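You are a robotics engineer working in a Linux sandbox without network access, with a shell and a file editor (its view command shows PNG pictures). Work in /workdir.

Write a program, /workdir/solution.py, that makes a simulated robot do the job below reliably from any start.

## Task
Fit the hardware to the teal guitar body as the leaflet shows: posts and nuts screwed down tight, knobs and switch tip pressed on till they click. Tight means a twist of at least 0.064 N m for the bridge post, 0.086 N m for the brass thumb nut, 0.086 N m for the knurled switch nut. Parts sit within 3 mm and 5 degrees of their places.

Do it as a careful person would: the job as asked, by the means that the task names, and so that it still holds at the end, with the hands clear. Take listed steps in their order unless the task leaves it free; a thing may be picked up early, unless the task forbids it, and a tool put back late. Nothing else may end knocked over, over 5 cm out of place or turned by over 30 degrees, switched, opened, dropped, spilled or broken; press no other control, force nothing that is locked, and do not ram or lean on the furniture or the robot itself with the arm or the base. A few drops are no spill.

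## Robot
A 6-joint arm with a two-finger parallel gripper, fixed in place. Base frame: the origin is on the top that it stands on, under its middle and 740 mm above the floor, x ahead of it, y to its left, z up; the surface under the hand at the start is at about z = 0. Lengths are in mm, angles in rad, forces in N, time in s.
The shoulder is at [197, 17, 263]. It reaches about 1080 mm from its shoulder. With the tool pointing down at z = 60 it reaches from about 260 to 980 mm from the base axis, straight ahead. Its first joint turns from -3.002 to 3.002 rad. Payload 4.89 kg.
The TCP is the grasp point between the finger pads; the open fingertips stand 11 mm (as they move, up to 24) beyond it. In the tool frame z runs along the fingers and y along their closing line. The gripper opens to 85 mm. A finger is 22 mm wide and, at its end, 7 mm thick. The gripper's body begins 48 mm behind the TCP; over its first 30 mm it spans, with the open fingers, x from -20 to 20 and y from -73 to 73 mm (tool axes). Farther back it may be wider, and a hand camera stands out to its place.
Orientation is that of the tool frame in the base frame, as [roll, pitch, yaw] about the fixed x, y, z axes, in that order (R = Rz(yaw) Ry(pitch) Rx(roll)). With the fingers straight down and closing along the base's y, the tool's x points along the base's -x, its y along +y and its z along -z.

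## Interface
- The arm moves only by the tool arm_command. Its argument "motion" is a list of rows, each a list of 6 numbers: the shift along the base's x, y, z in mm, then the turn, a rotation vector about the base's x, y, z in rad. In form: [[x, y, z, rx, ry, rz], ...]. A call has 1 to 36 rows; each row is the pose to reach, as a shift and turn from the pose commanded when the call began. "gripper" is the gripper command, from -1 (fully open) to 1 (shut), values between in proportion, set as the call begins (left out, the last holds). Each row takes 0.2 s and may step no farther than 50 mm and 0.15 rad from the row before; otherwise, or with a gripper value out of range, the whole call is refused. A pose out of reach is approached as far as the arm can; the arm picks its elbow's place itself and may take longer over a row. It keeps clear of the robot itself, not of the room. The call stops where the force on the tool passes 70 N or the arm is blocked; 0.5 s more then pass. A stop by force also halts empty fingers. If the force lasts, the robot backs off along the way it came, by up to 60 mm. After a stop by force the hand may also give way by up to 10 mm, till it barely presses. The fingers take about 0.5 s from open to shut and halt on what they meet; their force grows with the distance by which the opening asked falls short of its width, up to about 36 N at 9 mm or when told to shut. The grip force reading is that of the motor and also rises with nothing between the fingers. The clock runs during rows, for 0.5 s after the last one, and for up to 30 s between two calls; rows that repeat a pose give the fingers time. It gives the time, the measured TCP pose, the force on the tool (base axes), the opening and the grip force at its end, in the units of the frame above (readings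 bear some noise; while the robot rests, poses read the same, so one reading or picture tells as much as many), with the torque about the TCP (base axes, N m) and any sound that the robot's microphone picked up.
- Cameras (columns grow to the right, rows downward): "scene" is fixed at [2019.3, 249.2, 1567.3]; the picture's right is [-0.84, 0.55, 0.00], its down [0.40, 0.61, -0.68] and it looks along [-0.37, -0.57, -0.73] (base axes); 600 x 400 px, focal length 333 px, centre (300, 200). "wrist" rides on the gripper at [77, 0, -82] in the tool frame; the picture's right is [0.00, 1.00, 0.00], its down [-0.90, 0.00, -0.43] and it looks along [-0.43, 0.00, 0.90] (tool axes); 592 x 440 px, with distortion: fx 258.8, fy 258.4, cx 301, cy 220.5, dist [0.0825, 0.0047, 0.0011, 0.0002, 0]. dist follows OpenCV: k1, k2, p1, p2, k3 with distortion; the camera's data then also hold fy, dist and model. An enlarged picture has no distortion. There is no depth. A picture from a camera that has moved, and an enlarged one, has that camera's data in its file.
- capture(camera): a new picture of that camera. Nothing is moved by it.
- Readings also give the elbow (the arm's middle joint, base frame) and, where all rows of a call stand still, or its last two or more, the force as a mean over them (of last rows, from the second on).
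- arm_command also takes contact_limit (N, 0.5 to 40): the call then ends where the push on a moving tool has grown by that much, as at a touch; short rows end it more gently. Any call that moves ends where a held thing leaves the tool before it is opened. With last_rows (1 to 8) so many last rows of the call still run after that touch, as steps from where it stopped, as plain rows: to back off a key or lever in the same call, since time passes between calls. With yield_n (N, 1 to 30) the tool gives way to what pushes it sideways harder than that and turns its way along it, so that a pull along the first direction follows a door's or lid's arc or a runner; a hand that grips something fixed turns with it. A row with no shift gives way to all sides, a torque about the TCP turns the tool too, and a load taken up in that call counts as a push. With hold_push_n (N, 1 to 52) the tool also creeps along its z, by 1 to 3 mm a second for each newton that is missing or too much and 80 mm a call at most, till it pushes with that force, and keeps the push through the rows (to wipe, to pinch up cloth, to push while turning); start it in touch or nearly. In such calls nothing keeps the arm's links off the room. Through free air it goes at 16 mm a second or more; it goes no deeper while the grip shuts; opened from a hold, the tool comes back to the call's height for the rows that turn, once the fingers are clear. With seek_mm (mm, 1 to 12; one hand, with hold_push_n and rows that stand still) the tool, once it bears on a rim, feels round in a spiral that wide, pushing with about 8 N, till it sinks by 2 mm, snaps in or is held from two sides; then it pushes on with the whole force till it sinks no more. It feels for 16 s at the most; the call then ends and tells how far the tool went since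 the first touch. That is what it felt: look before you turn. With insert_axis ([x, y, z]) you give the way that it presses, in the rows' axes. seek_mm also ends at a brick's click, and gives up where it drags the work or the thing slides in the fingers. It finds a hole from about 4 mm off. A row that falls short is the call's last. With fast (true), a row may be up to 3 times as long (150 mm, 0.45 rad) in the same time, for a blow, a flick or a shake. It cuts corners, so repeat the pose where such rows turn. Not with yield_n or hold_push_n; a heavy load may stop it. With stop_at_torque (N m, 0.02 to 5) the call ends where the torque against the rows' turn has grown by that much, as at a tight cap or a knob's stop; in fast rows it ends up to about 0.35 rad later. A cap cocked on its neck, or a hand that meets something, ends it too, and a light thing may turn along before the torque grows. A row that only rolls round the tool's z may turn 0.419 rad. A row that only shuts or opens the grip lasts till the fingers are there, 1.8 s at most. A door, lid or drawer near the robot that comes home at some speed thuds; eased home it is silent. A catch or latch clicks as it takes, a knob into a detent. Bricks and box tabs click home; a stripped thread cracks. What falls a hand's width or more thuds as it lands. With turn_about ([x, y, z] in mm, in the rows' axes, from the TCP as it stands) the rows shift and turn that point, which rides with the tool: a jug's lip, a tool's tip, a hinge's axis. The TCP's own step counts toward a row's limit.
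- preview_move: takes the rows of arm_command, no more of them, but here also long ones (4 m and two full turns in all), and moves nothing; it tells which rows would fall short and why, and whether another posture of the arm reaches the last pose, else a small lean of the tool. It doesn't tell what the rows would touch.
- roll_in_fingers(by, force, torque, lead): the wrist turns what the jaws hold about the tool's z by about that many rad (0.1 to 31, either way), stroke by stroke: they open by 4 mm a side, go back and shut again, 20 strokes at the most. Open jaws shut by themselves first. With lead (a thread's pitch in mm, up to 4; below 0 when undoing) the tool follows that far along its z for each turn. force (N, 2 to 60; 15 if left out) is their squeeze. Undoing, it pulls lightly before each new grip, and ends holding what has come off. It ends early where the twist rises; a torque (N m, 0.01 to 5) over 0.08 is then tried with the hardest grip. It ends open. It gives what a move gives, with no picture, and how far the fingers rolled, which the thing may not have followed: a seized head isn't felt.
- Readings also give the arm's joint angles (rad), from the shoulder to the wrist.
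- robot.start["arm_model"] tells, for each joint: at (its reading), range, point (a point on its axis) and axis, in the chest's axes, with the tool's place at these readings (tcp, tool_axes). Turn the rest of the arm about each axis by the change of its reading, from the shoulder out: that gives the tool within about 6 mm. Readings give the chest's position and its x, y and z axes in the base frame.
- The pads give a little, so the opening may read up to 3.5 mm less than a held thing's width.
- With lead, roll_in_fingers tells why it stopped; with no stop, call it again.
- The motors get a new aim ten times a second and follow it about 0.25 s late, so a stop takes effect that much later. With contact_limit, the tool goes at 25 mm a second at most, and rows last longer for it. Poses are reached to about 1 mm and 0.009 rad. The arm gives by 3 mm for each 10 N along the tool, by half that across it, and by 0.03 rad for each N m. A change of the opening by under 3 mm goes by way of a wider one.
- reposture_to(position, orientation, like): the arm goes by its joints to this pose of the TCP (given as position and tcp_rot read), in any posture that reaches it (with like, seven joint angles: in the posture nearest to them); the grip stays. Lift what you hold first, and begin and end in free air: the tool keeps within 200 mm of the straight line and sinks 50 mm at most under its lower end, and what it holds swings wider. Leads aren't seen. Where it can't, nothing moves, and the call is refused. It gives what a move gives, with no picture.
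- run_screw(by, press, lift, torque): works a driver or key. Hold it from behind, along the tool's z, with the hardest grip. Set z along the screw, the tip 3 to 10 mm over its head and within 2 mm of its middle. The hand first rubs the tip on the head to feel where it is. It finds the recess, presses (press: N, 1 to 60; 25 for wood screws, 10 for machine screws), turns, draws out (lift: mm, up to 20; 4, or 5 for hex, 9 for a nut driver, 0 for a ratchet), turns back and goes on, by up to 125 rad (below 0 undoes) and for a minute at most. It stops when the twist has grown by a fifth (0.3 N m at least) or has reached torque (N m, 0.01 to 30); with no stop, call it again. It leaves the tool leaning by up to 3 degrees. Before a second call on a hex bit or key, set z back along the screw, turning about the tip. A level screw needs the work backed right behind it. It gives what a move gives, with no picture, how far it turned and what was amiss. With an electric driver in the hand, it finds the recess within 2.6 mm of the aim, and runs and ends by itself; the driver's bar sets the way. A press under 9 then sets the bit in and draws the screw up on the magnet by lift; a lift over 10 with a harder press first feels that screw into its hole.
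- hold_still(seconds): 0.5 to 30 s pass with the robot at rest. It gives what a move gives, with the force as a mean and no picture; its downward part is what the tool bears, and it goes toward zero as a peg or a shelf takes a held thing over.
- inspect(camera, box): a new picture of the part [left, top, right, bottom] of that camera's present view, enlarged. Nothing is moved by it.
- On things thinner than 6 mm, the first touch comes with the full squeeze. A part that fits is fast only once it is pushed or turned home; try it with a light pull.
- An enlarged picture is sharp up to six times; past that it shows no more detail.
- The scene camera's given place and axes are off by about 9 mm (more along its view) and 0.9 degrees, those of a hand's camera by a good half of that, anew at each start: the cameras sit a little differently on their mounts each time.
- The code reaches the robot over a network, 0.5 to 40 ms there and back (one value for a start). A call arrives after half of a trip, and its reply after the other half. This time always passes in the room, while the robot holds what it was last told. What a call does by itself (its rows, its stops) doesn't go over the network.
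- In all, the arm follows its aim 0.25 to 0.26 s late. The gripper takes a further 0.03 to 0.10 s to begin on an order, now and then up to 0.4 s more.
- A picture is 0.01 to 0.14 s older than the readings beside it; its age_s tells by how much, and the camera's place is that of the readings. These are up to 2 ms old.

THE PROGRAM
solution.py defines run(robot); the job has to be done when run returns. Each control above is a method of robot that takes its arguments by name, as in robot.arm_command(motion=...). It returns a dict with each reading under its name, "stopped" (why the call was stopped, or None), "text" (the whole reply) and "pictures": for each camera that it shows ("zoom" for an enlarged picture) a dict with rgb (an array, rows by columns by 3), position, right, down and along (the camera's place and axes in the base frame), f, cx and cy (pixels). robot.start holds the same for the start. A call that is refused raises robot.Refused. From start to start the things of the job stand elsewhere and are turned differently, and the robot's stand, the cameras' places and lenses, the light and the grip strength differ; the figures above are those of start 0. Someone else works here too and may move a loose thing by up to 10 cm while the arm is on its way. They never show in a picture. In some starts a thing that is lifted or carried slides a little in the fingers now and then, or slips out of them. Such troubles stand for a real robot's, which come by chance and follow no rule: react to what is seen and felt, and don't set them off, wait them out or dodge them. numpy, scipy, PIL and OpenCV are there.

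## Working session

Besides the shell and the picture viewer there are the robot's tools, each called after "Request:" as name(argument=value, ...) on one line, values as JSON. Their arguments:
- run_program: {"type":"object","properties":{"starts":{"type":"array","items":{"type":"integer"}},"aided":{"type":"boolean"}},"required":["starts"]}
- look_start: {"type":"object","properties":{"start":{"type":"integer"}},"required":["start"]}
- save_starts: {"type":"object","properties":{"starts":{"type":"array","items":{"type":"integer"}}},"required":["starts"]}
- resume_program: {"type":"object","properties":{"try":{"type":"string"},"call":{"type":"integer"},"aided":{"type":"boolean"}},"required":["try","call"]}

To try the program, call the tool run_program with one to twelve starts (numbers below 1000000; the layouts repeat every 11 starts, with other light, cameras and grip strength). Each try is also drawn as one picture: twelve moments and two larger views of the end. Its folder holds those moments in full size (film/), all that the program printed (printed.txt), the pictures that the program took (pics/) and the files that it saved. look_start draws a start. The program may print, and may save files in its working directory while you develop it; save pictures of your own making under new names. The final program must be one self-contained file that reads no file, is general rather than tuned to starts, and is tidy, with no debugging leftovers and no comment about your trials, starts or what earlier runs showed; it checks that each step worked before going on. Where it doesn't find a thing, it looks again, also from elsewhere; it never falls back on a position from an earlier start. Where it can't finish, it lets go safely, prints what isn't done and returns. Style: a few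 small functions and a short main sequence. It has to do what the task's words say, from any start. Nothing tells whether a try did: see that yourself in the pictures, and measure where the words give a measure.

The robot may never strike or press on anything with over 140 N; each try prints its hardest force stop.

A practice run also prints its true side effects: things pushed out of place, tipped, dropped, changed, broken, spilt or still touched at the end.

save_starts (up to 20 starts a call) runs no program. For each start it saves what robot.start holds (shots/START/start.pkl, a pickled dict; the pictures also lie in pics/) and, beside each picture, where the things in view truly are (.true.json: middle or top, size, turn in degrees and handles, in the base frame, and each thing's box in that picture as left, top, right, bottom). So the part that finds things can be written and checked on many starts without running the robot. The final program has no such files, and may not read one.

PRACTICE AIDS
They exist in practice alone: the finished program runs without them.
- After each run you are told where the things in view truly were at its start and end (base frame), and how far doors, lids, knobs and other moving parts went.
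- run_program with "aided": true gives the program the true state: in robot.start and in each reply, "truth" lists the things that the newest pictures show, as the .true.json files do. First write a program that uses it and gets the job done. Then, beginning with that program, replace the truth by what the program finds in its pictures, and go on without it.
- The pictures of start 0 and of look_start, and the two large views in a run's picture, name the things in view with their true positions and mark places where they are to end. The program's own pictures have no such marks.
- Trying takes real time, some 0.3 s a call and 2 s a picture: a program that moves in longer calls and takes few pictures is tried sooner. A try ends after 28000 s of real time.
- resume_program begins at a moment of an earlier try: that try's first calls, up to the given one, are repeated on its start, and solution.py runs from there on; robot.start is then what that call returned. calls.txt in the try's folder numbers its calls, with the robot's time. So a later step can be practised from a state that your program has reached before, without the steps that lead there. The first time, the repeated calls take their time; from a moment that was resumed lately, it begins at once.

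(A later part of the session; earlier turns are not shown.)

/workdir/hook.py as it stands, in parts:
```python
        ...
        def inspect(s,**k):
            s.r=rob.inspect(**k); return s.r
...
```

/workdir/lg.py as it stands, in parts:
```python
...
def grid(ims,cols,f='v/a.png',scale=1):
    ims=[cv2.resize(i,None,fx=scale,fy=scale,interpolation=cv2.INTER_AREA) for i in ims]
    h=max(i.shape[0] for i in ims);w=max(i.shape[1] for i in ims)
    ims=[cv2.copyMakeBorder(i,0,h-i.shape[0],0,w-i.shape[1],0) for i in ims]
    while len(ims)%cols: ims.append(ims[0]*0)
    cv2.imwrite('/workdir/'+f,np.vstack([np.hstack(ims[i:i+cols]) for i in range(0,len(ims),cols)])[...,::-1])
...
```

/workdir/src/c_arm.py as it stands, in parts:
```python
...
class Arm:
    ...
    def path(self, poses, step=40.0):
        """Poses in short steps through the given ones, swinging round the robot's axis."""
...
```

Request:
run_program(starts=[200,201,202,203,204,205,206,207,208,209,210])

```text
start 200: the program ran to its end; ended at 1604 s after 826 calls; force stops 0; side effects: none; picture: runs/031_start200/film.png
truly, at the start (base frame, mm): black pickup middle [435.0, -162.0, 11.0], turned 91.0 degrees; wide pickup ring middle [287.0, -148.0, 4.0], turned 95.0 degrees; slim white pickup middle [436.0, -97.0, 11.0], turned 78.0 degrees; slim pickup ring middle [301.0, -68.0, 4.0], turned 110.0 degrees; silver pickup middle [450.0, -10.0, 11.0], turned 107.0 degrees; wide pickup ring middle [326.0, 19.0, 4.0], turned 107.0 degrees; saddle bridge middle [422.0, -677.0, 6.0], turned 72.0 degrees; tailpiece middle [394.0, -755.0, 6.0], turned 70.0 degrees; bridge post middle [106.0, -748.0, 19.0], turned 110.0 degrees; bridge post middle [91.0, -708.0, 19.0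], turned 110.0 degrees; brass thumb nut middle [121.0, -787.0, 21.0], turned 110.0 degrees; brass thumb nut middle [135.0, -826.0, 21.0], turned 110.0 degrees; control knob middle [246.0, -690.0, 8.0], turned 103.0 degrees; control knob middle [300.0, -675.0, 8.0], turned 62.0 degrees; leaflet middle [-7.0, -422.0, 133.0], turned 77.0 degrees; post holder middle [113.0, -767.0, 11.0], turned 110.0 degrees
truly, at the end (base frame, mm): black pickup middle [311.0, -319.0, 43.0], turned 90.0 degrees; wide pickup ring middle [311.0, -429.0, 46.0], turned 90.0 degrees; slim white pickup middle [311.0, -373.0, 43.0], turned 90.0 degrees; slim pickup ring middle [310.0, -373.0, 46.0], turned 90.0 degrees; silver pickup middle [310.0, -428.0, 43.0], turned 90.0 degrees; wide pickup ring middle [311.0, -318.0, 46.0], turned 90.0 degrees; saddle bridge middle [310.0, -479.0, 56.0], turned 90.0 degrees; tailpiece middle [310.0, -525.0, 52.0], turned 90.0 degrees; jack cup middle [362.0, -592.0, 35.0], turned 16.0 degrees; bridge post middle [347.0, -478.0, 47.0], turned 110.0 degrees; brass thumb nut middle [351.0, -524.0, 63.0], turned 93.0 degrees; control knob middle [392.0, -413.0, 53.0], turned 103.0 degrees; control knob middle [428.0, -513.0, 53.0], turned 62.0 degrees; control knob middle [416.0, -460.0, 53.0], turned 54.0 degrees; control knob middle [414.0, -564.0, 53.0], turned 120.0 degrees; teal guitar body middle [312.0, -428.0, 35.0], turned 90.0 degrees
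bridge post: fitted
bridge post: fitted
tailpiece: the fingers met something on their way down, trying again
tailpiece: fitted
brass thumb nut: fitted
brass thumb nut: fitted
jack cup: fitted
saddle bridge: fitted
switch disc: fitted
switch nut: fitted
silver pickup: fitted
slim white pickup: fitted
black pickup: fitted
wide pickup ring: fitted
slim pickup ring: fitted
wide pickup ring: fitted
switch tip: fitted
control knob: fitted
control knob: fitted
control knob: fitted
control knob: fitted

start 201: the program ran to its end; ended at 2416 s after 1292 calls; force stops 0; side effects: none; picture: runs/031_start201/film.png
truly, at the start (base frame, mm): black pickup middle [423.0, -172.0, 11.0], turned 107.0 degrees; wide pickup ring middle [323.0, -150.0, 3.0], turned 93.0 degrees; slim white pickup middle [407.0, -83.0, 11.0], turned 82.0 degrees; slim pickup ring middle [307.0, -68.0, 3.0], turned 101.0 degrees; silver pickup middle [426.0, 7.0, 11.0], turned 67.0 degrees; wide pickup ring middle [314.0, 8.0, 3.0], turned 77.0 degrees; saddle bridge middle [401.0, -674.0, 6.0], turned 105.0 degrees; tailpiece middle [392.0, -736.0, 6.0], turned 79.0 degrees; jack cup middle [471.0, -790.0, 12.0], turned 102.0 degrees
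truly, at the end (base frame, mm): black pickup middle [311.0, -318.0, 43.0], turned 90.0 degrees; wide pickup ring middle [309.0, -428.0, 45.0], turned 90.0 degrees; slim white pickup middle [311.0, -373.0, 43.0], turned 90.0 degrees; slim pickup ring middle [310.0, -373.0, 45.0], turned 90.0 degrees; silver pickup middle [310.0, -428.0, 43.0], turned -90.0 degrees; wide pickup ring middle [311.0, -318.0, 45.0], turned 90.0 degrees; saddle bridge middle [309.0, -478.0, 56.0], turned 90.0 degrees; tailpiece middle [310.0, -524.0, 52.0], turned 90.0 degrees; jack cup middle [361.0, -593.0, 34.0], turned 101.0 degrees; bridge post middle [347.0, -478.0, 47.0], turned 114.0 degrees; brass thumb nut middle [350.0, -524.0, 63.0], turned 93.0 degrees; control knob middle [413.0, -565.0, 53.0], turned 67.0 degrees; control knob middle [392.0, -413.0, 54.0], turned 120.0 degrees; control knob middle [416.0, -461.0, 53.0], turned 73.0 degrees; control knob middle [428.0, -513.0, 53.0], turned 86.0 degrees; teal guitar body middle [312.0, -427.0, 34.0], turned 90.0 degrees
bridge post: fitted
bridge post: fitted
tailpiece: it is not where it was expected, trying again
tailpiece: the fingers did not close on it, trying again
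tailpiece: the fingers met something on their way down, trying again
tailpiece: the fingers met something on their way down, trying again
tailpiece: it had to be moved to a freer place, trying again
tailpiece: the fingers met something on their way down, trying again
tailpiece: it had to be moved to a freer place, trying again
tailpiece: the fingers met something on their way down, trying again
tailpiece: the fingers met something on their way down, trying again
tailpiece: it had to be moved to a freer place, trying again
tailpiece: fitted
brass thumb nut: fitted
brass thumb nut: fitted
jack cup: fitted
saddle bridge: fitted
switch disc: fitted
switch nut: fitted
silver pickup: fitted
slim white pickup: fitted
black pickup: fitted
wide pickup ring: it slipped out of the fingers, trying again
wide pickup ring: fitted
slim pickup ring: fitted
wide pickup ring: fitted
switch tip: fitted
control knob: fitted
control knob: fitted
control knob: fitted
control knob: fitted

start 202: the program ran to its end; ended at 1782 s after 675 calls; force stops 0; side effects: none; picture: runs/031_start202/film.png
truly, at the start (base frame, mm): black pickup middle [198.0, 405.0, 11.0], turned -172.0 degrees; wide pickup ring middle [226.0, 281.0, 4.0], turned -179.0 degrees; slim white pickup middle [130.0, 392.0, 11.0], turned -169.0 degrees; slim pickup ring middle [119.0, 289.0, 4.0], turned 178.0 degrees; silver pickup middle [50.0, 390.0, 11.0], turned -163.0 degrees; wide pickup ring middle [42.0, 267.0, 4.0], turned -176.0 degrees; saddle bridge middle [744.0, 351.0, 6.0], turned -180.0 degrees; tailpiece middle [806.0, 346.0, 6.0], turned 168.0 degrees; jack cup middle [905.0, 347.0, 13.0], turned -172.0 degrees; bridge post middle [689.0, 57.0, 19.0], turned -177.0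 degrees; bridge post middle [647.0, 55.0, 19.0], turned -177.0 degrees; brass thumb nut middle [730.0, 60.0, 21.0], turned -177.0 degrees; brass thumb nut middle [772.0, 62.0, 21.0], turned -177.0 degrees; control knob middle [727.0, 271.0, 8.0], turned -174.0 degrees; control knob middle [749.0, 157.0, 8.0], turned -153.0 degrees; control knob middle [808.0, 197.0, 8.0], turned 163.0 degrees
truly, at the end (base frame, mm): black pickup middle [203.0, 405.0, 11.0], turned -176.0 degrees; wide pickup ring middle [226.0, 281.0, 4.0], turned -179.0 degrees; slim white pickup middle [130.0, 392.0, 11.0], turned -169.0 degrees; slim pickup ring middle [119.0, 289.0, 4.0], turned 178.0 degrees; silver pickup middle [167.0, 413.0, 20.0], turned 3.0 degrees; wide pickup ring middle [42.0, 267.0, 4.0], turned -176.0 degrees; saddle bridge middle [527.0, 259.0, 56.0], turned 179.0 degrees; tailpiece middle [574.0, 259.0, 52.0], turned 179.0 degrees; jack cup middle [642.0, 310.0, 35.0], turned -170.0 degrees; switch disc middle [341.0, 181.0, 43.0], turned -173.0 degrees; bridge post middle [527.0, 223.0, 47.0], turned -162.0 degrees; bridge post middle [528.0, 297.0, 47.0], turned -176.0 degrees; brass thumb nut middle [573.0, 218.0, 63.0], turned -151.0 degrees; brass thumb nut middle [574.0, 300.0, 63.0], turned 165.0 degrees; control knob middle [727.0, 271.0, 8.0], turned -174.0 degrees; control knob middle [808.0, 197.0, 8.0], turned 163.0 degrees
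bridge post: fitted
bridge post: fitted
tailpiece: fitted
brass thumb nut: fitted
brass thumb nut: fitted
jack cup: fitted
saddle bridge: fitted
switch disc: fitted
switch nut: fitted
silver pickup: it slipped out of the fingers, trying again
silver pickup: it is not where it was expected, trying again
Stopped: the silver pickup was not found. Not fitted: silver pickup, slim white pickup, black pickup, wide pickup ring, slim pickup ring, wide pickup ring, switch tip, control knob, control knob, control knob, control knob

start 203: the program ran to its end; ended at 1734 s after 902 calls; force stops 0; side effects: none; picture: runs/031_start203/film.png
truly, at the start (base frame, mm): black pickup middle [442.0, -141.0, 11.0], turned 88.0 degrees; wide pickup ring middle [341.0, -180.0, 3.0], turned 95.0 degrees; slim white pickup middle [427.0, -67.0, 11.0], turned 109.0 degrees; slim pickup ring middle [302.0, -93.0, 3.0], turned 88.0 degrees; silver pickup middle [430.0, 0.0, 11.0], turned 96.0 degrees; wide pickup ring middle [310.0, -24.0, 3.0], turned 99.0 degrees; saddle bridge middle [419.0, -669.0, 6.0], turned 99.0 degrees; tailpiece middle [425.0, -730.0, 6.0], turned 92.0 degrees; switch disc middle [200.0, -135.0, 21.0], turned 95.0 degrees; bridge post middle [138.0, -693.0, 19.0], turned 80.0 degrees; control knob middle [235.0, -702.0, 8.0], turned 76.0 degrees; control knob middle [312.0, -732.0, 8.0], turned 63.0 degrees; control knob middle [357.0, -795.0, 8.0], turned 66.0 degrees; control knob middle [261.0, -792.0, 8.0], turned 62.0 degrees; knurled switch nut middle [196.0, -88.0, 16.0], turned 95.0 degrees; switch tip middle [192.0, -46.0, 21.0], turned 95.0 degrees
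truly, at the end (base frame, mm): black pickup middle [309.0, -318.0, 43.0], turned 89.0 degrees; wide pickup ring middle [309.0, -318.0, 45.0], turned 89.0 degrees; slim white pickup middle [308.0, -373.0, 43.0], turned 90.0 degrees; slim pickup ring middle [309.0, -372.0, 45.0], turned 89.0 degrees; silver pickup middle [308.0, -428.0, 43.0], turned 90.0 degrees; wide pickup ring middle [309.0, -427.0, 45.0], turned 90.0 degrees; saddle bridge middle [308.0, -478.0, 56.0], turned 90.0 degrees; tailpiece middle [306.0, -524.0, 52.0], turned 89.0 degrees; jack cup middle [358.0, -592.0, 34.0], turned 77.0 degrees; bridge post middle [345.0, -478.0, 47.0], turned 77.0 degrees; brass thumb nut middle [348.0, -525.0, 63.0], turned 52.0 degrees; control knob middle [390.0, -414.0, 53.0], turned 75.0 degrees; control knob middle [411.0, -565.0, 54.0], turned 64.0 degrees; control knob middle [414.0, -461.0, 53.0], turned 66.0 degrees; control knob middle [425.0, -513.0, 53.0], turned 61.0 degrees; teal guitar body middle [310.0, -427.0, 34.0], turned 89.0 degrees
bridge post: fitted
bridge post: fitted
tailpiece: fitted
brass thumb nut: fitted
brass thumb nut: fitted
jack cup: fitted
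saddle bridge: it is not home, trying again
saddle bridge: fitted
switch disc: fitted
switch nut: fitted
silver pickup: fitted
slim white pickup: fitted
black pickup: fitted
wide pickup ring: fitted
slim pickup ring: fitted
wide pickup ring: fitted
switch tip: fitted
control knob: fitted
control knob: fitted
control knob: fitted
control knob: fitted

start 204: the program ran to its end; ended at 1444 s after 726 calls; force stops 0; side effects: none; picture: runs/031_start204/film.png
truly, at the start (base frame, mm): black pickup middle [451.0, -165.0, 11.0], turned 103.0 degrees; wide pickup ring middle [315.0, -178.0, 4.0], turned 80.0 degrees; slim white pickup middle [433.0, -105.0, 11.0], turned 81.0 degrees; slim pickup ring middle [313.0, -102.0, 4.0], turned 113.0 degrees; silver pickup middle [410.0, -11.0, 11.0], turned 101.0 degrees; wide pickup ring middle [293.0, -22.0, 4.0], turned 92.0 degrees; saddle bridge middle [387.0, -684.0, 6.0], turned 99.0 degrees; tailpiece middle [403.0, -756.0, 6.0], turned 109.0 degrees; switch disc middle [174.0, -118.0, 21.0], turned 74.0 degrees; bridge post middle [233.0, -751.0, 19.0], turned 77.0 degrees; bridge post middle [243.0, -710.0, 19.0], turned 77.0 degrees; control knob middle [314.0, -689.0, 8.0], turned 87.0 degrees; control knob middle [317.0, -742.0, 8.0], turned 92.0 degrees; control knob middle [306.0, -791.0, 8.0], turned 88.0 degrees; teal guitar body middle [312.0, -429.0, 35.0], turned 90.0 degrees; leaflet middle [5.0, -461.0, 133.0], turned 71.0 degrees
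truly, at the end (base frame, mm): black pickup middle [310.0, -318.0, 43.0], turned 90.0 degrees; wide pickup ring middle [311.0, -428.0, 46.0], turned 90.0 degrees; slim white pickup middle [310.0, -373.0, 43.0], turned 90.0 degrees; slim pickup ring middle [310.0, -373.0, 46.0], turned 90.0 degrees; silver pickup middle [310.0, -428.0, 43.0], turned 90.0 degrees; wide pickup ring middle [310.0, -318.0, 46.0], turned 90.0 degrees; saddle bridge middle [311.0, -479.0, 56.0], turned 90.0 degrees; tailpiece middle [311.0, -524.0, 52.0], turned 90.0 degrees; jack cup middle [362.0, -593.0, 35.0], turned 94.0 degrees; bridge post middle [347.0, -478.0, 47.0], turned 81.0 degrees; brass thumb nut middle [351.0, -524.0, 63.0], turned 54.0 degrees; control knob middle [392.0, -413.0, 53.0], turned 87.0 degrees; control knob middle [416.0, -460.0, 53.0], turned 92.0 degrees; control knob middle [428.0, -512.0, 53.0], turned 88.0 degrees; control knob middle [414.0, -564.0, 53.0], turned 81.0 degrees; teal guitar body middle [312.0, -428.0, 35.0], turned 90.0 degrees
bridge post: fitted
bridge post: fitted
tailpiece: fitted
brass thumb nut: fitted
brass thumb nut: fitted
jack cup: fitted
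saddle bridge: fitted
switch disc: fitted
switch nut: fitted
silver pickup: fitted
slim white pickup: fitted
black pickup: fitted
wide pickup ring: fitted
slim pickup ring: fitted
wide pickup ring: fitted
switch tip: fitted
control knob: fitted
control knob: fitted
control knob: fitted
control knob: fitted

start 205: the program ran to its end; ended at 1692 s after 937 calls; force stops 0; side effects: none; picture: runs/031_start205/film.png
truly, at the start (base frame, mm): black pickup middle [432.0, -172.0, 11.0], turned 93.0 degrees; wide pickup ring middle [304.0, -157.0, 4.0], turned 105.0 degrees; slim white pickup middle [421.0, -95.0, 11.0], turned 57.0 degrees; slim pickup ring middle [301.0, -89.0, 4.0], turned 85.0 degrees; silver pickup middle [446.0, 13.0, 11.0], turned 79.0 degrees; wide pickup ring middle [334.0, 6.0, 4.0], turned 104.0 degrees; saddle bridge middle [435.0, -683.0, 6.0], turned 89.0 degrees; tailpiece middle [393.0, -723.0, 6.0], turned 89.0 degrees; switch disc middle [182.0, -135.0, 21.0], turned 95.0 degrees; control knob middle [340.0, -667.0, 8.0], turned 106.0 degrees; teal guitar body middle [312.0, -429.0, 35.0], turned 90.0 degrees; switch parts holder middle [178.0, -93.0, 12.0], turned 95.0 degrees
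truly, at the end (base frame, mm): black pickup middle [311.0, -319.0, 43.0], turned 90.0 degrees; wide pickup ring middle [310.0, -428.0, 46.0], turned 90.0 degrees; slim white pickup middle [311.0, -374.0, 43.0], turned -90.0 degrees; slim pickup ring middle [311.0, -373.0, 46.0], turned 90.0 degrees; silver pickup middle [310.0, -428.0, 43.0], turned 90.0 degrees; wide pickup ring middle [311.0, -318.0, 46.0], turned 90.0 degrees; saddle bridge middle [310.0, -479.0, 56.0], turned 90.0 degrees; tailpiece middle [310.0, -525.0, 52.0], turned 90.0 degrees; jack cup middle [362.0, -593.0, 35.0], turned 58.0 degrees; switch disc middle [231.0, -292.0, 43.0], turned 108.0 degrees; bridge post middle [347.0, -479.0, 47.0], turned 97.0 degrees; brass thumb nut middle [351.0, -525.0, 63.0], turned 82.0 degrees; brass thumb nut middle [269.0, -524.0, 63.0], turned 81.0 degrees; control knob middle [428.0, -513.0, 53.0], turned 45.0 degrees; control knob middle [392.0, -414.0, 53.0], turned 77.0 degrees; control knob middle [416.0, -461.0, 53.0], turned 107.0 degrees
bridge post: a move ended early (out of reach), trying again
bridge post: fitted
bridge post: fitted
tailpiece: fitted
brass thumb nut: fitted
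brass thumb nut: fitted
jack cup: fitted
saddle bridge: fitted
switch disc: fitted
switch nut: fitted
silver pickup: fitted
slim white pickup: fitted
black pickup: fitted
wide pickup ring: it is not home, trying again
wide pickup ring: fitted
slim pickup ring: fitted
wide pickup ring: fitted
switch tip: fitted
control knob: fitted
control knob: fitted
control knob: fitted
control knob: it slipped out of the fingers, trying again
control knob: fitted

start 206: the program ran to its end; ended at 1522 s after 726 calls; force stops 0; side effects: none; picture: runs/031_start206/film.png
truly, at the start (base frame, mm): black pickup middle [227.0, 377.0, 11.0], turned -164.0 degrees; wide pickup ring middle [198.0, 267.0, 4.0], turned 172.0 degrees; slim white pickup middle [124.0, 388.0, 11.0], turned -154.0 degrees; slim pickup ring middle [140.0, 260.0, 4.0], turned -180.0 degrees; silver pickup middle [42.0, 387.0, 11.0], turned -148.0 degrees; wide pickup ring middle [65.0, 268.0, 4.0], turned -142.0 degrees; saddle bridge middle [724.0, 394.0, 6.0], turned -173.0 degrees; tailpiece middle [790.0, 364.0, 6.0], turned 164.0 degrees; jack cup middle [889.0, 387.0, 13.0], turned 179.0 degrees; bridge post middle [793.0, 118.0, 19.0], turned 165.0 degrees; bridge post middle [752.0, 129.0, 19.0], turned 165.0 degrees; brass thumb nut middle [833.0, 107.0, 21.0], turned 165.0 degrees; brass thumb nut middle [874.0, 95.0, 21.0], turned 165.0 degrees; control knob middle [720.0, 285.0, 8.0], turned 170.0 degrees; control knob middle [726.0, 218.0, 8.0], turned -178.0 degrees; leaflet middle [388.0, -63.0, 133.0], turned 162.0 degrees
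truly, at the end (base frame, mm): black pickup middle [368.0, 261.0, 43.0], turned -180.0 degrees; wide pickup ring middle [368.0, 260.0, 46.0], turned 180.0 degrees; slim white pickup middle [423.0, 261.0, 43.0], turned 180.0 degrees; slim pickup ring middle [423.0, 261.0, 46.0], turned -180.0 degrees; silver pickup middle [478.0, 261.0, 43.0], turned -180.0 degrees; wide pickup ring middle [478.0, 261.0, 46.0], turned -179.0 degrees; saddle bridge middle [528.0, 260.0, 56.0], turned 180.0 degrees; tailpiece middle [574.0, 260.0, 52.0], turned -180.0 degrees; jack cup middle [642.0, 312.0, 35.0], turned 178.0 degrees; switch disc middle [343.0, 180.0, 43.0], turned -178.0 degrees; bridge post middle [528.0, 297.0, 47.0], turned 165.0 degrees; brass thumb nut middle [574.0, 219.0, 63.0], turned 145.0 degrees; brass thumb nut middle [574.0, 301.0, 63.0], turned 145.0 degrees; control knob middle [510.0, 366.0, 53.0], turned 125.0 degrees; control knob middle [562.0, 378.0, 53.0], turned -178.0 degrees; control knob middle [463.0, 342.0, 53.0], turned 165.0 degrees
bridge post: fitted
bridge post: fitted
tailpiece: fitted
brass thumb nut: fitted
brass thumb nut: fitted
jack cup: fitted
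saddle bridge: fitted
switch disc: fitted
switch nut: fitted
silver pickup: fitted
slim white pickup: fitted
black pickup: it is not where it was expected, trying again
black pickup: fitted
wide pickup ring: fitted
slim pickup ring: fitted
wide pickup ring: fitted
switch tip: fitted
control knob: fitted
control knob: fitted
control knob: fitted
control knob: fitted

start 207: the program ran to its end; ended at 1492 s after 760 calls; force stops 0; side effects: none; picture: runs/031_start207/film.png
truly, at the start (base frame, mm): black pickup middle [418.0, -177.0, 11.0], turned 80.0 degrees; wide pickup ring middle [310.0, -162.0, 4.0], turned 90.0 degrees; slim white pickup middle [455.0, -79.0, 11.0], turned 75.0 degrees; slim pickup ring middle [343.0, -100.0, 4.0], turned 87.0 degrees; silver pickup middle [411.0, -20.0, 11.0], turned 97.0 degrees; wide pickup ring middle [310.0, -18.0, 4.0], turned 90.0 degrees; saddle bridge middle [443.0, -684.0, 6.0], turned 79.0 degrees; tailpiece middle [424.0, -734.0, 6.0], turned 92.0 degrees; jack cup middle [401.0, -798.0, 13.0], turned 108.0 degrees; switch disc middle [215.0, -107.0, 21.0], turned 108.0 degrees; bridge post middle [221.0, -775.0, 19.0], turned 82.0 degrees; bridge post middle [227.0, -734.0, 19.0], turned 82.0 degrees; brass thumb nut middle [216.0, -817.0, 21.0], turned 82.0 degrees; brass thumb nut middle [211.0, -858.0, 21.0], turned 82.0 degrees; control knob middle [323.0, -689.0, 8.0], turned 66.0 degrees; control knob middle [297.0, -736.0, 8.0], turned 99.0 degrees
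truly, at the end (base frame, mm): black pickup middle [311.0, -318.0, 43.0], turned 90.0 degrees; wide pickup ring middle [311.0, -428.0, 46.0], turned 90.0 degrees; slim white pickup middle [311.0, -372.0, 43.0], turned 90.0 degrees; slim pickup ring middle [311.0, -372.0, 46.0], turned 90.0 degrees; silver pickup middle [311.0, -427.0, 43.0], turned 90.0 degrees; wide pickup ring middle [311.0, -317.0, 46.0], turned 90.0 degrees; saddle bridge middle [311.0, -478.0, 56.0], turned 90.0 degrees; tailpiece middle [311.0, -525.0, 52.0], turned 90.0 degrees; jack cup middle [362.0, -592.0, 35.0], turned 105.0 degrees; bridge post middle [348.0, -478.0, 47.0], turned 82.0 degrees; brass thumb nut middle [270.0, -524.0, 63.0], turned 61.0 degrees; brass thumb nut middle [352.0, -524.0, 63.0], turned 63.0 degrees; control knob middle [393.0, -413.0, 53.0], turned 66.0 degrees; control knob middle [417.0, -460.0, 53.0], turned 100.0 degrees; control knob middle [415.0, -564.0, 53.0], turned 118.0 degrees; control knob middle [429.0, -512.0, 53.0], turned 84.0 degrees
bridge post: fitted
bridge post: fitted
tailpiece: the fingers met something on their way down, trying again
tailpiece: fitted
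brass thumb nut: fitted
brass thumb nut: fitted
jack cup: fitted
saddle bridge: fitted
switch disc: fitted
switch nut: fitted
silver pickup: fitted
slim white pickup: fitted
black pickup: fitted
wide pickup ring: fitted
slim pickup ring: fitted
wide pickup ring: fitted
switch tip: fitted
control knob: fitted
control knob: fitted
control knob: fitted
control knob: fitted

start 208: the program ran to its end; ended at 1542 s after 814 calls; force stops 0; side effects: none; picture: runs/031_start208/film.png
truly, at the start (base frame, mm): black pickup middle [446.0, -185.0, 11.0], turned 82.0 degrees; wide pickup ring middle [301.0, -181.0, 4.0], turned 96.0 degrees; slim white pickup middle [454.0, -67.0, 11.0], turned 104.0 degrees; slim pickup ring middle [293.0, -76.0, 4.0], turned 68.0 degrees; silver pickup middle [447.0, 8.0, 11.0], turned 76.0 degrees; wide pickup ring middle [309.0, 9.0, 4.0], turned 90.0 degrees; tailpiece middle [390.0, -740.0, 6.0], turned 88.0 degrees
truly, at the end (base frame, mm): black pickup middle [310.0, -318.0, 43.0], turned 90.0 degrees; wide pickup ring middle [310.0, -318.0, 46.0], turned 90.0 degrees; slim white pickup middle [309.0, -374.0, 43.0], turned 90.0 degrees; slim pickup ring middle [309.0, -375.0, 46.0], turned 90.0 degrees; silver pickup middle [310.0, -429.0, 43.0], turned 90.0 degrees; wide pickup ring middle [309.0, -429.0, 46.0], turned 91.0 degrees; saddle bridge middle [310.0, -479.0, 56.0], turned 90.0 degrees; tailpiece middle [311.0, -525.0, 52.0], turned 90.0 degrees; jack cup middle [363.0, -592.0, 35.0], turned 65.0 degrees; bridge post middle [347.0, -478.0, 47.0], turned 85.0 degrees; brass thumb nut middle [351.0, -524.0, 63.0], turned 60.0 degrees; control knob middle [415.0, -564.0, 53.0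], turned 86.0 degrees; control knob middle [416.0, -460.0, 53.0], turned 90.0 degrees; control knob middle [428.0, -512.0, 53.0], turned 108.0 degrees; control knob middle [392.0, -413.0, 53.0], turned 74.0 degrees; teal guitar body middle [312.0, -428.0, 35.0], turned 90.0 degrees
bridge post: fitted
bridge post: fitted
tailpiece: fitted
brass thumb nut: fitted
brass thumb nut: fitted
jack cup: fitted
saddle bridge: fitted
switch disc: fitted
switch nut: fitted
silver pickup: fitted
slim white pickup: fitted
black pickup: fitted
wide pickup ring: fitted
slim pickup ring: fitted
wide pickup ring: fitted
switch tip: fitted
control knob: fitted
control knob: fitted
control knob: fitted
control knob: fitted

start 209: the program ran to its end; ended at 1654 s after 824 calls; force stops 0; side effects: none; picture: runs/031_start209/film.png
truly, at the start (base frame, mm): black pickup middle [426.0, -169.0, 11.0], turned 95.0 degrees; wide pickup ring middle [313.0, -147.0, 4.0], turned 88.0 degrees; slim white pickup middle [452.0, -58.0, 11.0], turned 97.0 degrees; slim pickup ring middle [341.0, -81.0, 4.0], turned 97.0 degrees; silver pickup middle [425.0, 6.0, 11.0], turned 87.0 degrees; wide pickup ring middle [296.0, -17.0, 4.0], turned 82.0 degrees; saddle bridge middle [423.0, -689.0, 6.0], turned 98.0 degrees; tailpiece middle [397.0, -754.0, 6.0], turned 71.0 degrees; jack cup middle [465.0, -813.0, 13.0], turned 116.0 degrees; teal guitar body middle [312.0, -429.0, 35.0], turned 90.0 degrees
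truly, at the end (base frame, mm): black pickup middle [296.0, -338.0, 43.0], turned 96.0 degrees; wide pickup ring middle [297.0, -337.0, 46.0], turned 96.0 degrees; slim white pickup middle [301.0, -393.0, 43.0], turned 96.0 degrees; slim pickup ring middle [301.0, -393.0, 46.0], turned 96.0 degrees; silver pickup middle [307.0, -449.0, 43.0], turned 96.0 degrees; wide pickup ring middle [307.0, -448.0, 46.0], turned 96.0 degrees; saddle bridge middle [313.0, -498.0, 56.0], turned 96.0 degrees; tailpiece middle [316.0, -543.0, 52.0], turned 96.0 degrees; switch disc middle [213.0, -322.0, 43.0], turned 33.0 degrees; bridge post middle [349.0, -494.0, 47.0], turned 106.0 degrees; brass thumb nut middle [276.0, -548.0, 63.0], turned 88.0 degrees; brass thumb nut middle [358.0, -539.0, 63.0], turned 89.0 degrees; control knob middle [433.0, -519.0, 53.0], turned 35.0 degrees; control knob middle [416.0, -469.0, 53.0], turned 118.0 degrees; control knob middle [387.0, -425.0, 53.0], turned 59.0 degrees; control knob middle [424.0, -573.0, 53.0], turned 22.0 degrees
bridge post: fitted
bridge post: fitted
tailpiece: fitted
brass thumb nut: fitted
brass thumb nut: fitted
jack cup: fitted
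saddle bridge: it slipped out of the fingers, trying again
saddle bridge: fitted
switch disc: fitted
switch nut: fitted
silver pickup: fitted
slim white pickup: fitted
black pickup: fitted
wide pickup ring: fitted
slim pickup ring: fitted
wide pickup ring: fitted
switch tip: fitted
control knob: fitted
control knob: fitted
control knob: fitted
control knob: fitted

start 210: the program ran to its end; ended at 1714 s after 935 calls; force stops 0; side effects: none; picture: runs/031_start210/film.png
truly, at the start (base frame, mm): black pickup middle [450.0, -164.0, 11.0], turned 98.0 degrees; slim white pickup middle [455.0, -116.0, 11.0], turned 88.0 degrees; silver pickup middle [438.0, 11.0, 11.0], turned 108.0 degrees; wide pickup ring middle [291.0, 0.0, 4.0], turned 121.0 degrees; saddle bridge middle [389.0, -696.0, 6.0], turned 111.0 degrees; tailpiece middle [404.0, -746.0, 6.0], turned 93.0 degrees
truly, at the end (base frame, mm): black pickup middle [310.0, -318.0, 43.0], turned 90.0 degrees; wide pickup ring middle [310.0, -427.0, 46.0], turned 90.0 degrees; slim white pickup middle [310.0, -373.0, 43.0], turned 90.0 degrees; slim pickup ring middle [310.0, -373.0, 46.0], turned 90.0 degrees; silver pickup middle [310.0, -427.0, 43.0], turned 90.0 degrees; wide pickup ring middle [311.0, -317.0, 46.0], turned 90.0 degrees; saddle bridge middle [310.0, -477.0, 56.0], turned 90.0 degrees; tailpiece middle [310.0, -524.0, 52.0], turned 90.0 degrees; jack cup middle [362.0, -592.0, 35.0], turned 67.0 degrees; bridge post middle [347.0, -478.0, 47.0], turned 68.0 degrees; bridge post middle [273.0, -478.0, 47.0], turned -8.0 degrees; brass thumb nut middle [269.0, -524.0, 63.0], turned 81.0 degrees; brass thumb nut middle [351.0, -524.0, 63.0], turned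 154.0 degrees; control knob middle [428.0, -512.0, 53.0], turned 54.0 degrees; control knob middle [392.0, -413.0, 54.0], turned 116.0 degrees; control knob middle [414.0, -564.0, 53.0], turned 107.0 degrees
bridge post: it slipped out of the fingers, trying again
bridge post: fitted
bridge post: fitted
tailpiece: fitted
brass thumb nut: fitted
brass thumb nut: fitted
jack cup: fitted
saddle bridge: fitted
switch disc: fitted
switch nut: fitted
silver pickup: fitted
slim white pickup: fitted
black pickup: fitted
wide pickup ring: fitted
slim pickup ring: fitted
wide pickup ring: fitted
switch tip: fitted
control knob: fitted
control knob: fitted
control knob: fitted
control knob: fitted
```

```bash
cd /workdir; cp solution.py sol_031.py; cp -r src src_v031; ls runs/031_start200/film runs/031_start200/pics | head -30; ls runs/031_start200/pics | wc -l; python -c "
import cv2; print(cv2.imread('runs/031_start200/film.png').shape)"
```

```text
runs/031_start200/film:
00_0s.png
01_23s.png
02_60s.png
03_84s.png
04_126s.png
05_161s.png
06_404s.png
07_502s.png
08_908s.png
09_1167s.png
10_1515s.png
11_1604s.png

runs/031_start200/pics:
000_scene.json
000_scene.png
000_wrist.json
000_wrist.png
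005_zoom.json
005_zoom.png
008_zoom.json
008_zoom.png
012_zoom.json
012_zoom.png
016_zoom.json
016_zoom.png
020_zoom.json
020_zoom.png
023_zoom.json
286
(1000, 1280, 3)
```

View /workdir/runs/031_start209/film.png

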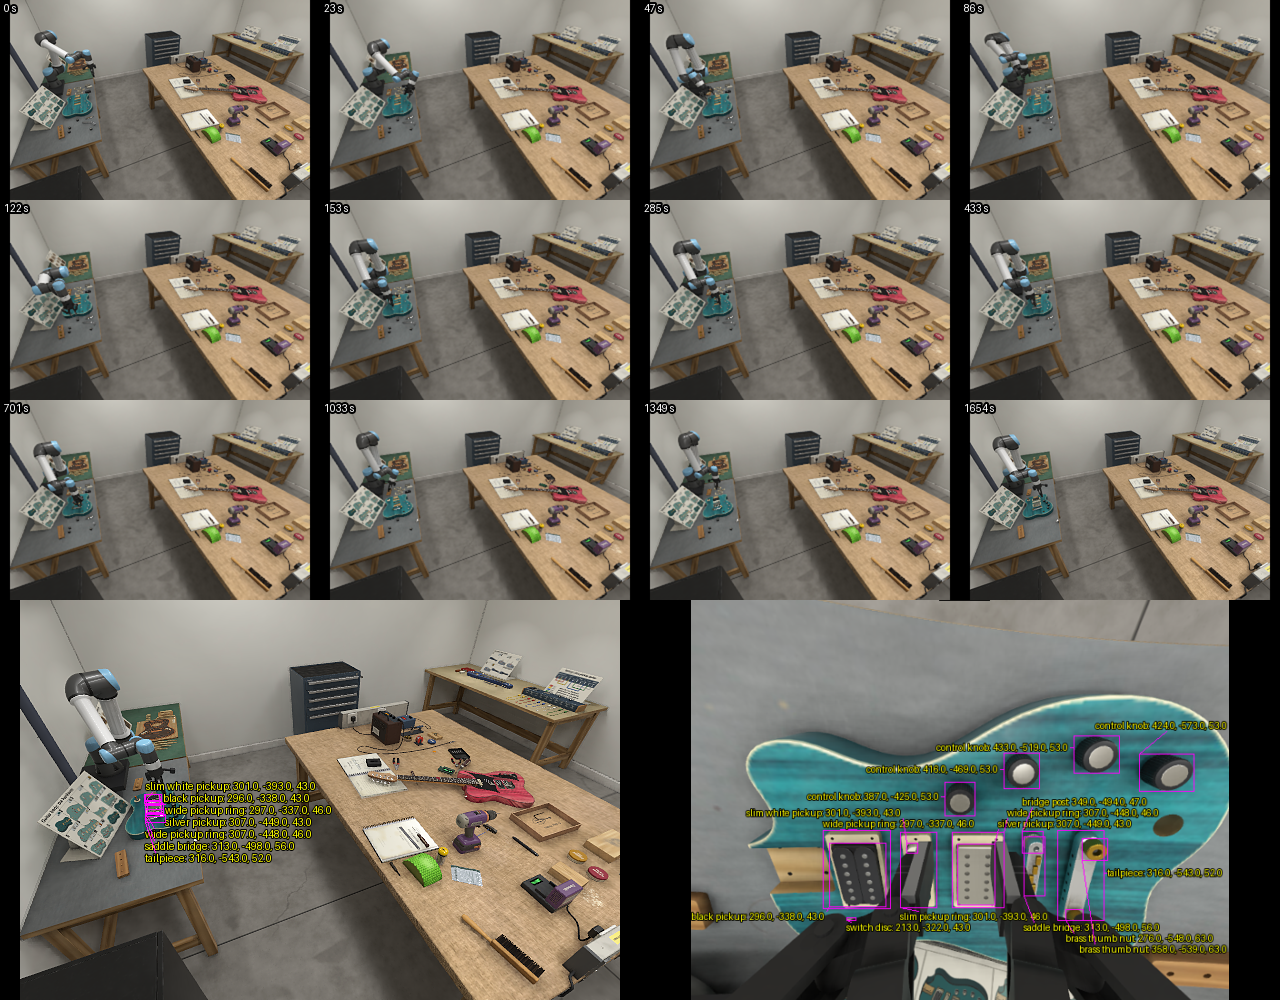

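```bash
cd /workdir; cat > vp.py <<'E'
# vp.py cols scale run t0 t1 [step] : the program's own pictures between two times
from lg import *
import os,sys
run=sys.argv[3]; t0,t1=float(sys.argv[4]),float(sys.argv[5]); step=int(sys.argv[6]) if len(sys.argv)>6 else 1
T={int(l.split()[0]):float(l.split()[1]) for l in open(f'runs/{run}/calls.txt') if l[0].isdigit()}
ims=[]
for f in sorted(glob.glob(f'runs/{run}/pics/*_zoom.png'),key=lambda f:int(os.path.basename(f).split('_')[0])):
    n=int(os.path.basename(f).split('_')[0]); t=T.get(n,-1)
    if t0<=t<=t1:
        im=cv2.imread(f)[...,::-1].copy(); cv2.putText(im,f"{run[-3:]} #{n} {t:.0f}s",(5,30),0,1.0,(255,255,0),2); ims.append(im)
print(len(ims)); grid(ims[::step][:30],int(sys.argv[1]),scale=float(sys.argv[2]))
E
grep -n 'roll_in' runs/031_start209/calls.txt | awk '{printf "%s ",$2}'; echo; head -3 runs/031_start209/calls.txt; cat runs/031_start209/pics/005_zoom.json | head -c 600
```

```text
223.1 255.8 357.4 390.5 530.7 602.3 700.7 773.9 1141.8 1214.3 
1 1.9 s arm_command
2 2.0 s preview_move
3 5.3 s arm_command
{"position": [322.2, -443.9, 520.2], "right": [0.8631, 0.5051, 0.0005], "down": [0.4896, -0.837, 0.2442], "along": [0.1237, -0.2105, -0.9697], "f": 280.4, "cx": 298.6, "cy": 226.9, "age_s": 0.032}
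```

```bash
cd /workdir; python vp.py 5 0.5 031_start209 770 1060
```

```text
37
```

View /workdir/v/a.png

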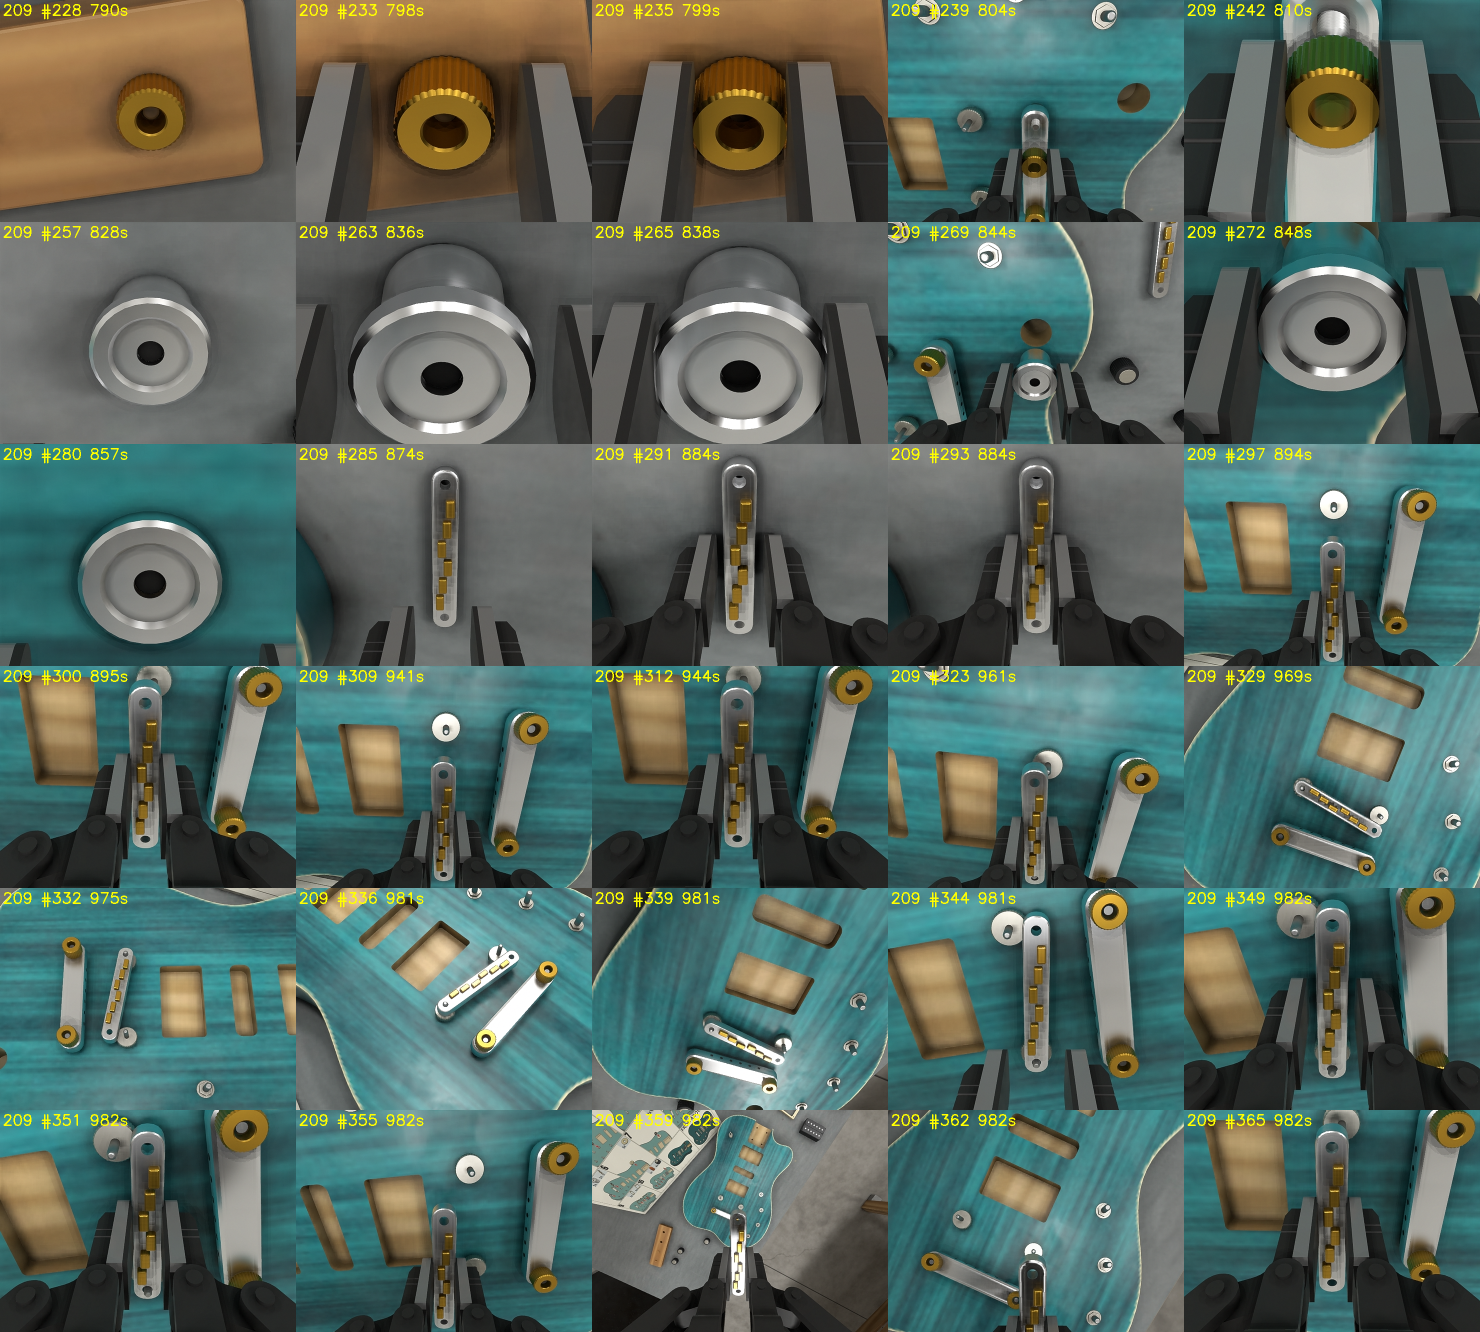

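```bash
cd /workdir; sed -n 275,335p runs/031_start209/calls.txt | awk '{printf "%s:%s:%s ",$1,$2,substr($4,1,4)}'; echo; python - <<'E'
from lg import *
ims=[]
for n in ('309','323','332','359'):
    ims.append(cv2.imread(f'runs/031_start209/pics/{n}_zoom.png')[...,::-1].copy())
for f in ('08','09'):
    im=cv2.imread(glob.glob(f'runs/031_start209/film/{f}_*')[0])[...,::-1]; print(im.shape)
    h,w=im.shape[:2]; ims.append(cv2.resize(im[int(h*.3):int(h*.75),:int(w*.4)],(592,440),interpolation=cv2.INTER_CUBIC))
grid(ims,3,scale=0.9)
E
ls runs/031_start209/film
```

```text
275:850.6:arm_ 276:850.7:insp 277:852.6:arm_ 278:853.9:arm_ 279:855.2:arm_ 280:856.6:arm_ 281:858.7:arm_ 282:870.1:arm_ 283:872.2:arm_ 284:872.2:prev 285:874.4:arm_ 286:874.4:insp 287:876.0:arm_ 288:877.5:arm_ 289:879.3:arm_ 290:879.3:prev 291:884.2:arm_ 292:884.3:insp 293:884.3:prev 294:888.1:arm_ 295:888.1:insp 296:888.1:prev 297:893.7:arm_ 298:895.0:arm_ 299:895.1:insp 300:895.1:prev 301:899.5:arm_ 302:899.5:insp 303:931.2:arm_ 304:931.3:prev 305:936.4:arm_ 306:936.4:insp 307:937.8:arm_ 308:939.2:arm_ 309:941.3:arm_ 310:942.6:arm_ 311:942.7:insp 312:944.3:arm_ 313:944.3:insp 314:946.5:arm_ 315:946.5:prev 316:948.7:arm_ 317:948.7:insp 318:951.8:arm_ 319:951.8:prev 320:957.0:arm_ 321:957.0:insp 322:958.0:prev 323:960.9:arm_ 324:961.0:insp 325:961.1:prev 326:966.3:arm_ 327:966.3:insp 328:967.6:arm_ 329:969.0:arm_ 330:970.3:arm_ 331:971.6:arm_ 332:975.4:arm_ 333:976.9:arm_ 334:979.0:arm_ 335:979.1:insp 
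(400, 640, 3)
(400, 640, 3)
00_0s.png
01_23s.png
02_47s.png
03_86s.png
04_122s.png
05_153s.png
06_285s.png
07_433s.png
08_701s.png
09_1033s.png
10_1349s.png
11_1654s.png
```

View /workdir/v/a.png

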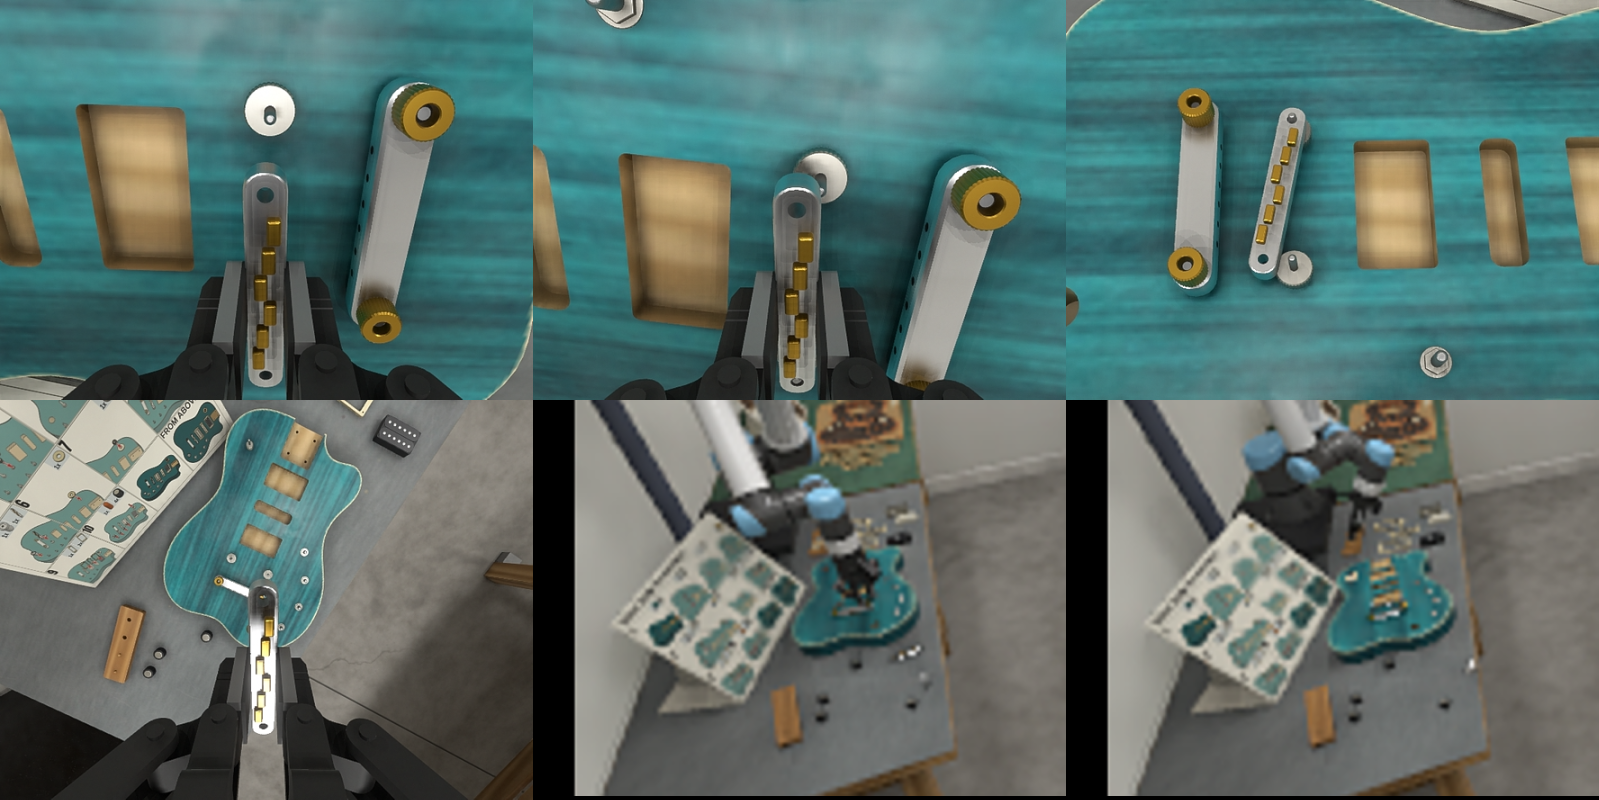

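```bash
cd /workdir; cat > solution.py <<'E'
import numpy as np
def tell(tag,r):
    print(tag,r['position'],np.round(r['tcp_rot'],3),r['ft_force'],r['wrist_torque'],r['grip_width'],r.get('stopped'),[l for l in r['text'].splitlines() if 'heard' in l or 'went' in l])
    for t in r.get('truth') or []:
        if t['name'] in ('saddle bridge','teal guitar body','jack cup'): print('    ',t['name'],t['centre'],t['yaw'],t['tilt'],t['foot_top_z'])
def run(robot):
    tell('start',robot.start)
    tell('look',robot.capture(camera='wrist')) if 0 else None
    r=robot.inspect(camera='wrist',box=[150,150,450,400]); print([ (t['name'],t['centre'],t['yaw'],t['tilt'],t['foot_top_z']) for t in r.get('truth') or [] if t['name'] in ('saddle bridge','teal guitar body','bridge post')])
    r=robot.arm_command(motion=[[0,0,1.5*k,0,0,0] for k in range(1,15)],contact_limit=8); tell('lift',r)
    r=robot.arm_command(motion=[[0,0,0,0,0,0]]*3); tell('rest',r)
    r=robot.arm_command(motion=[[0,0,0,0,0,0]]*4,gripper=1-2*20/85); tell('open',r)
    r=robot.inspect(camera='wrist',box=[150,150,450,400]); print([ (t['name'],t['centre'],t['yaw'],t['tilt'],t['foot_top_z']) for t in r.get('truth') or [] if t['name'] in ('saddle bridge','teal guitar body','bridge post')])
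E
```

```text
(no output)
```

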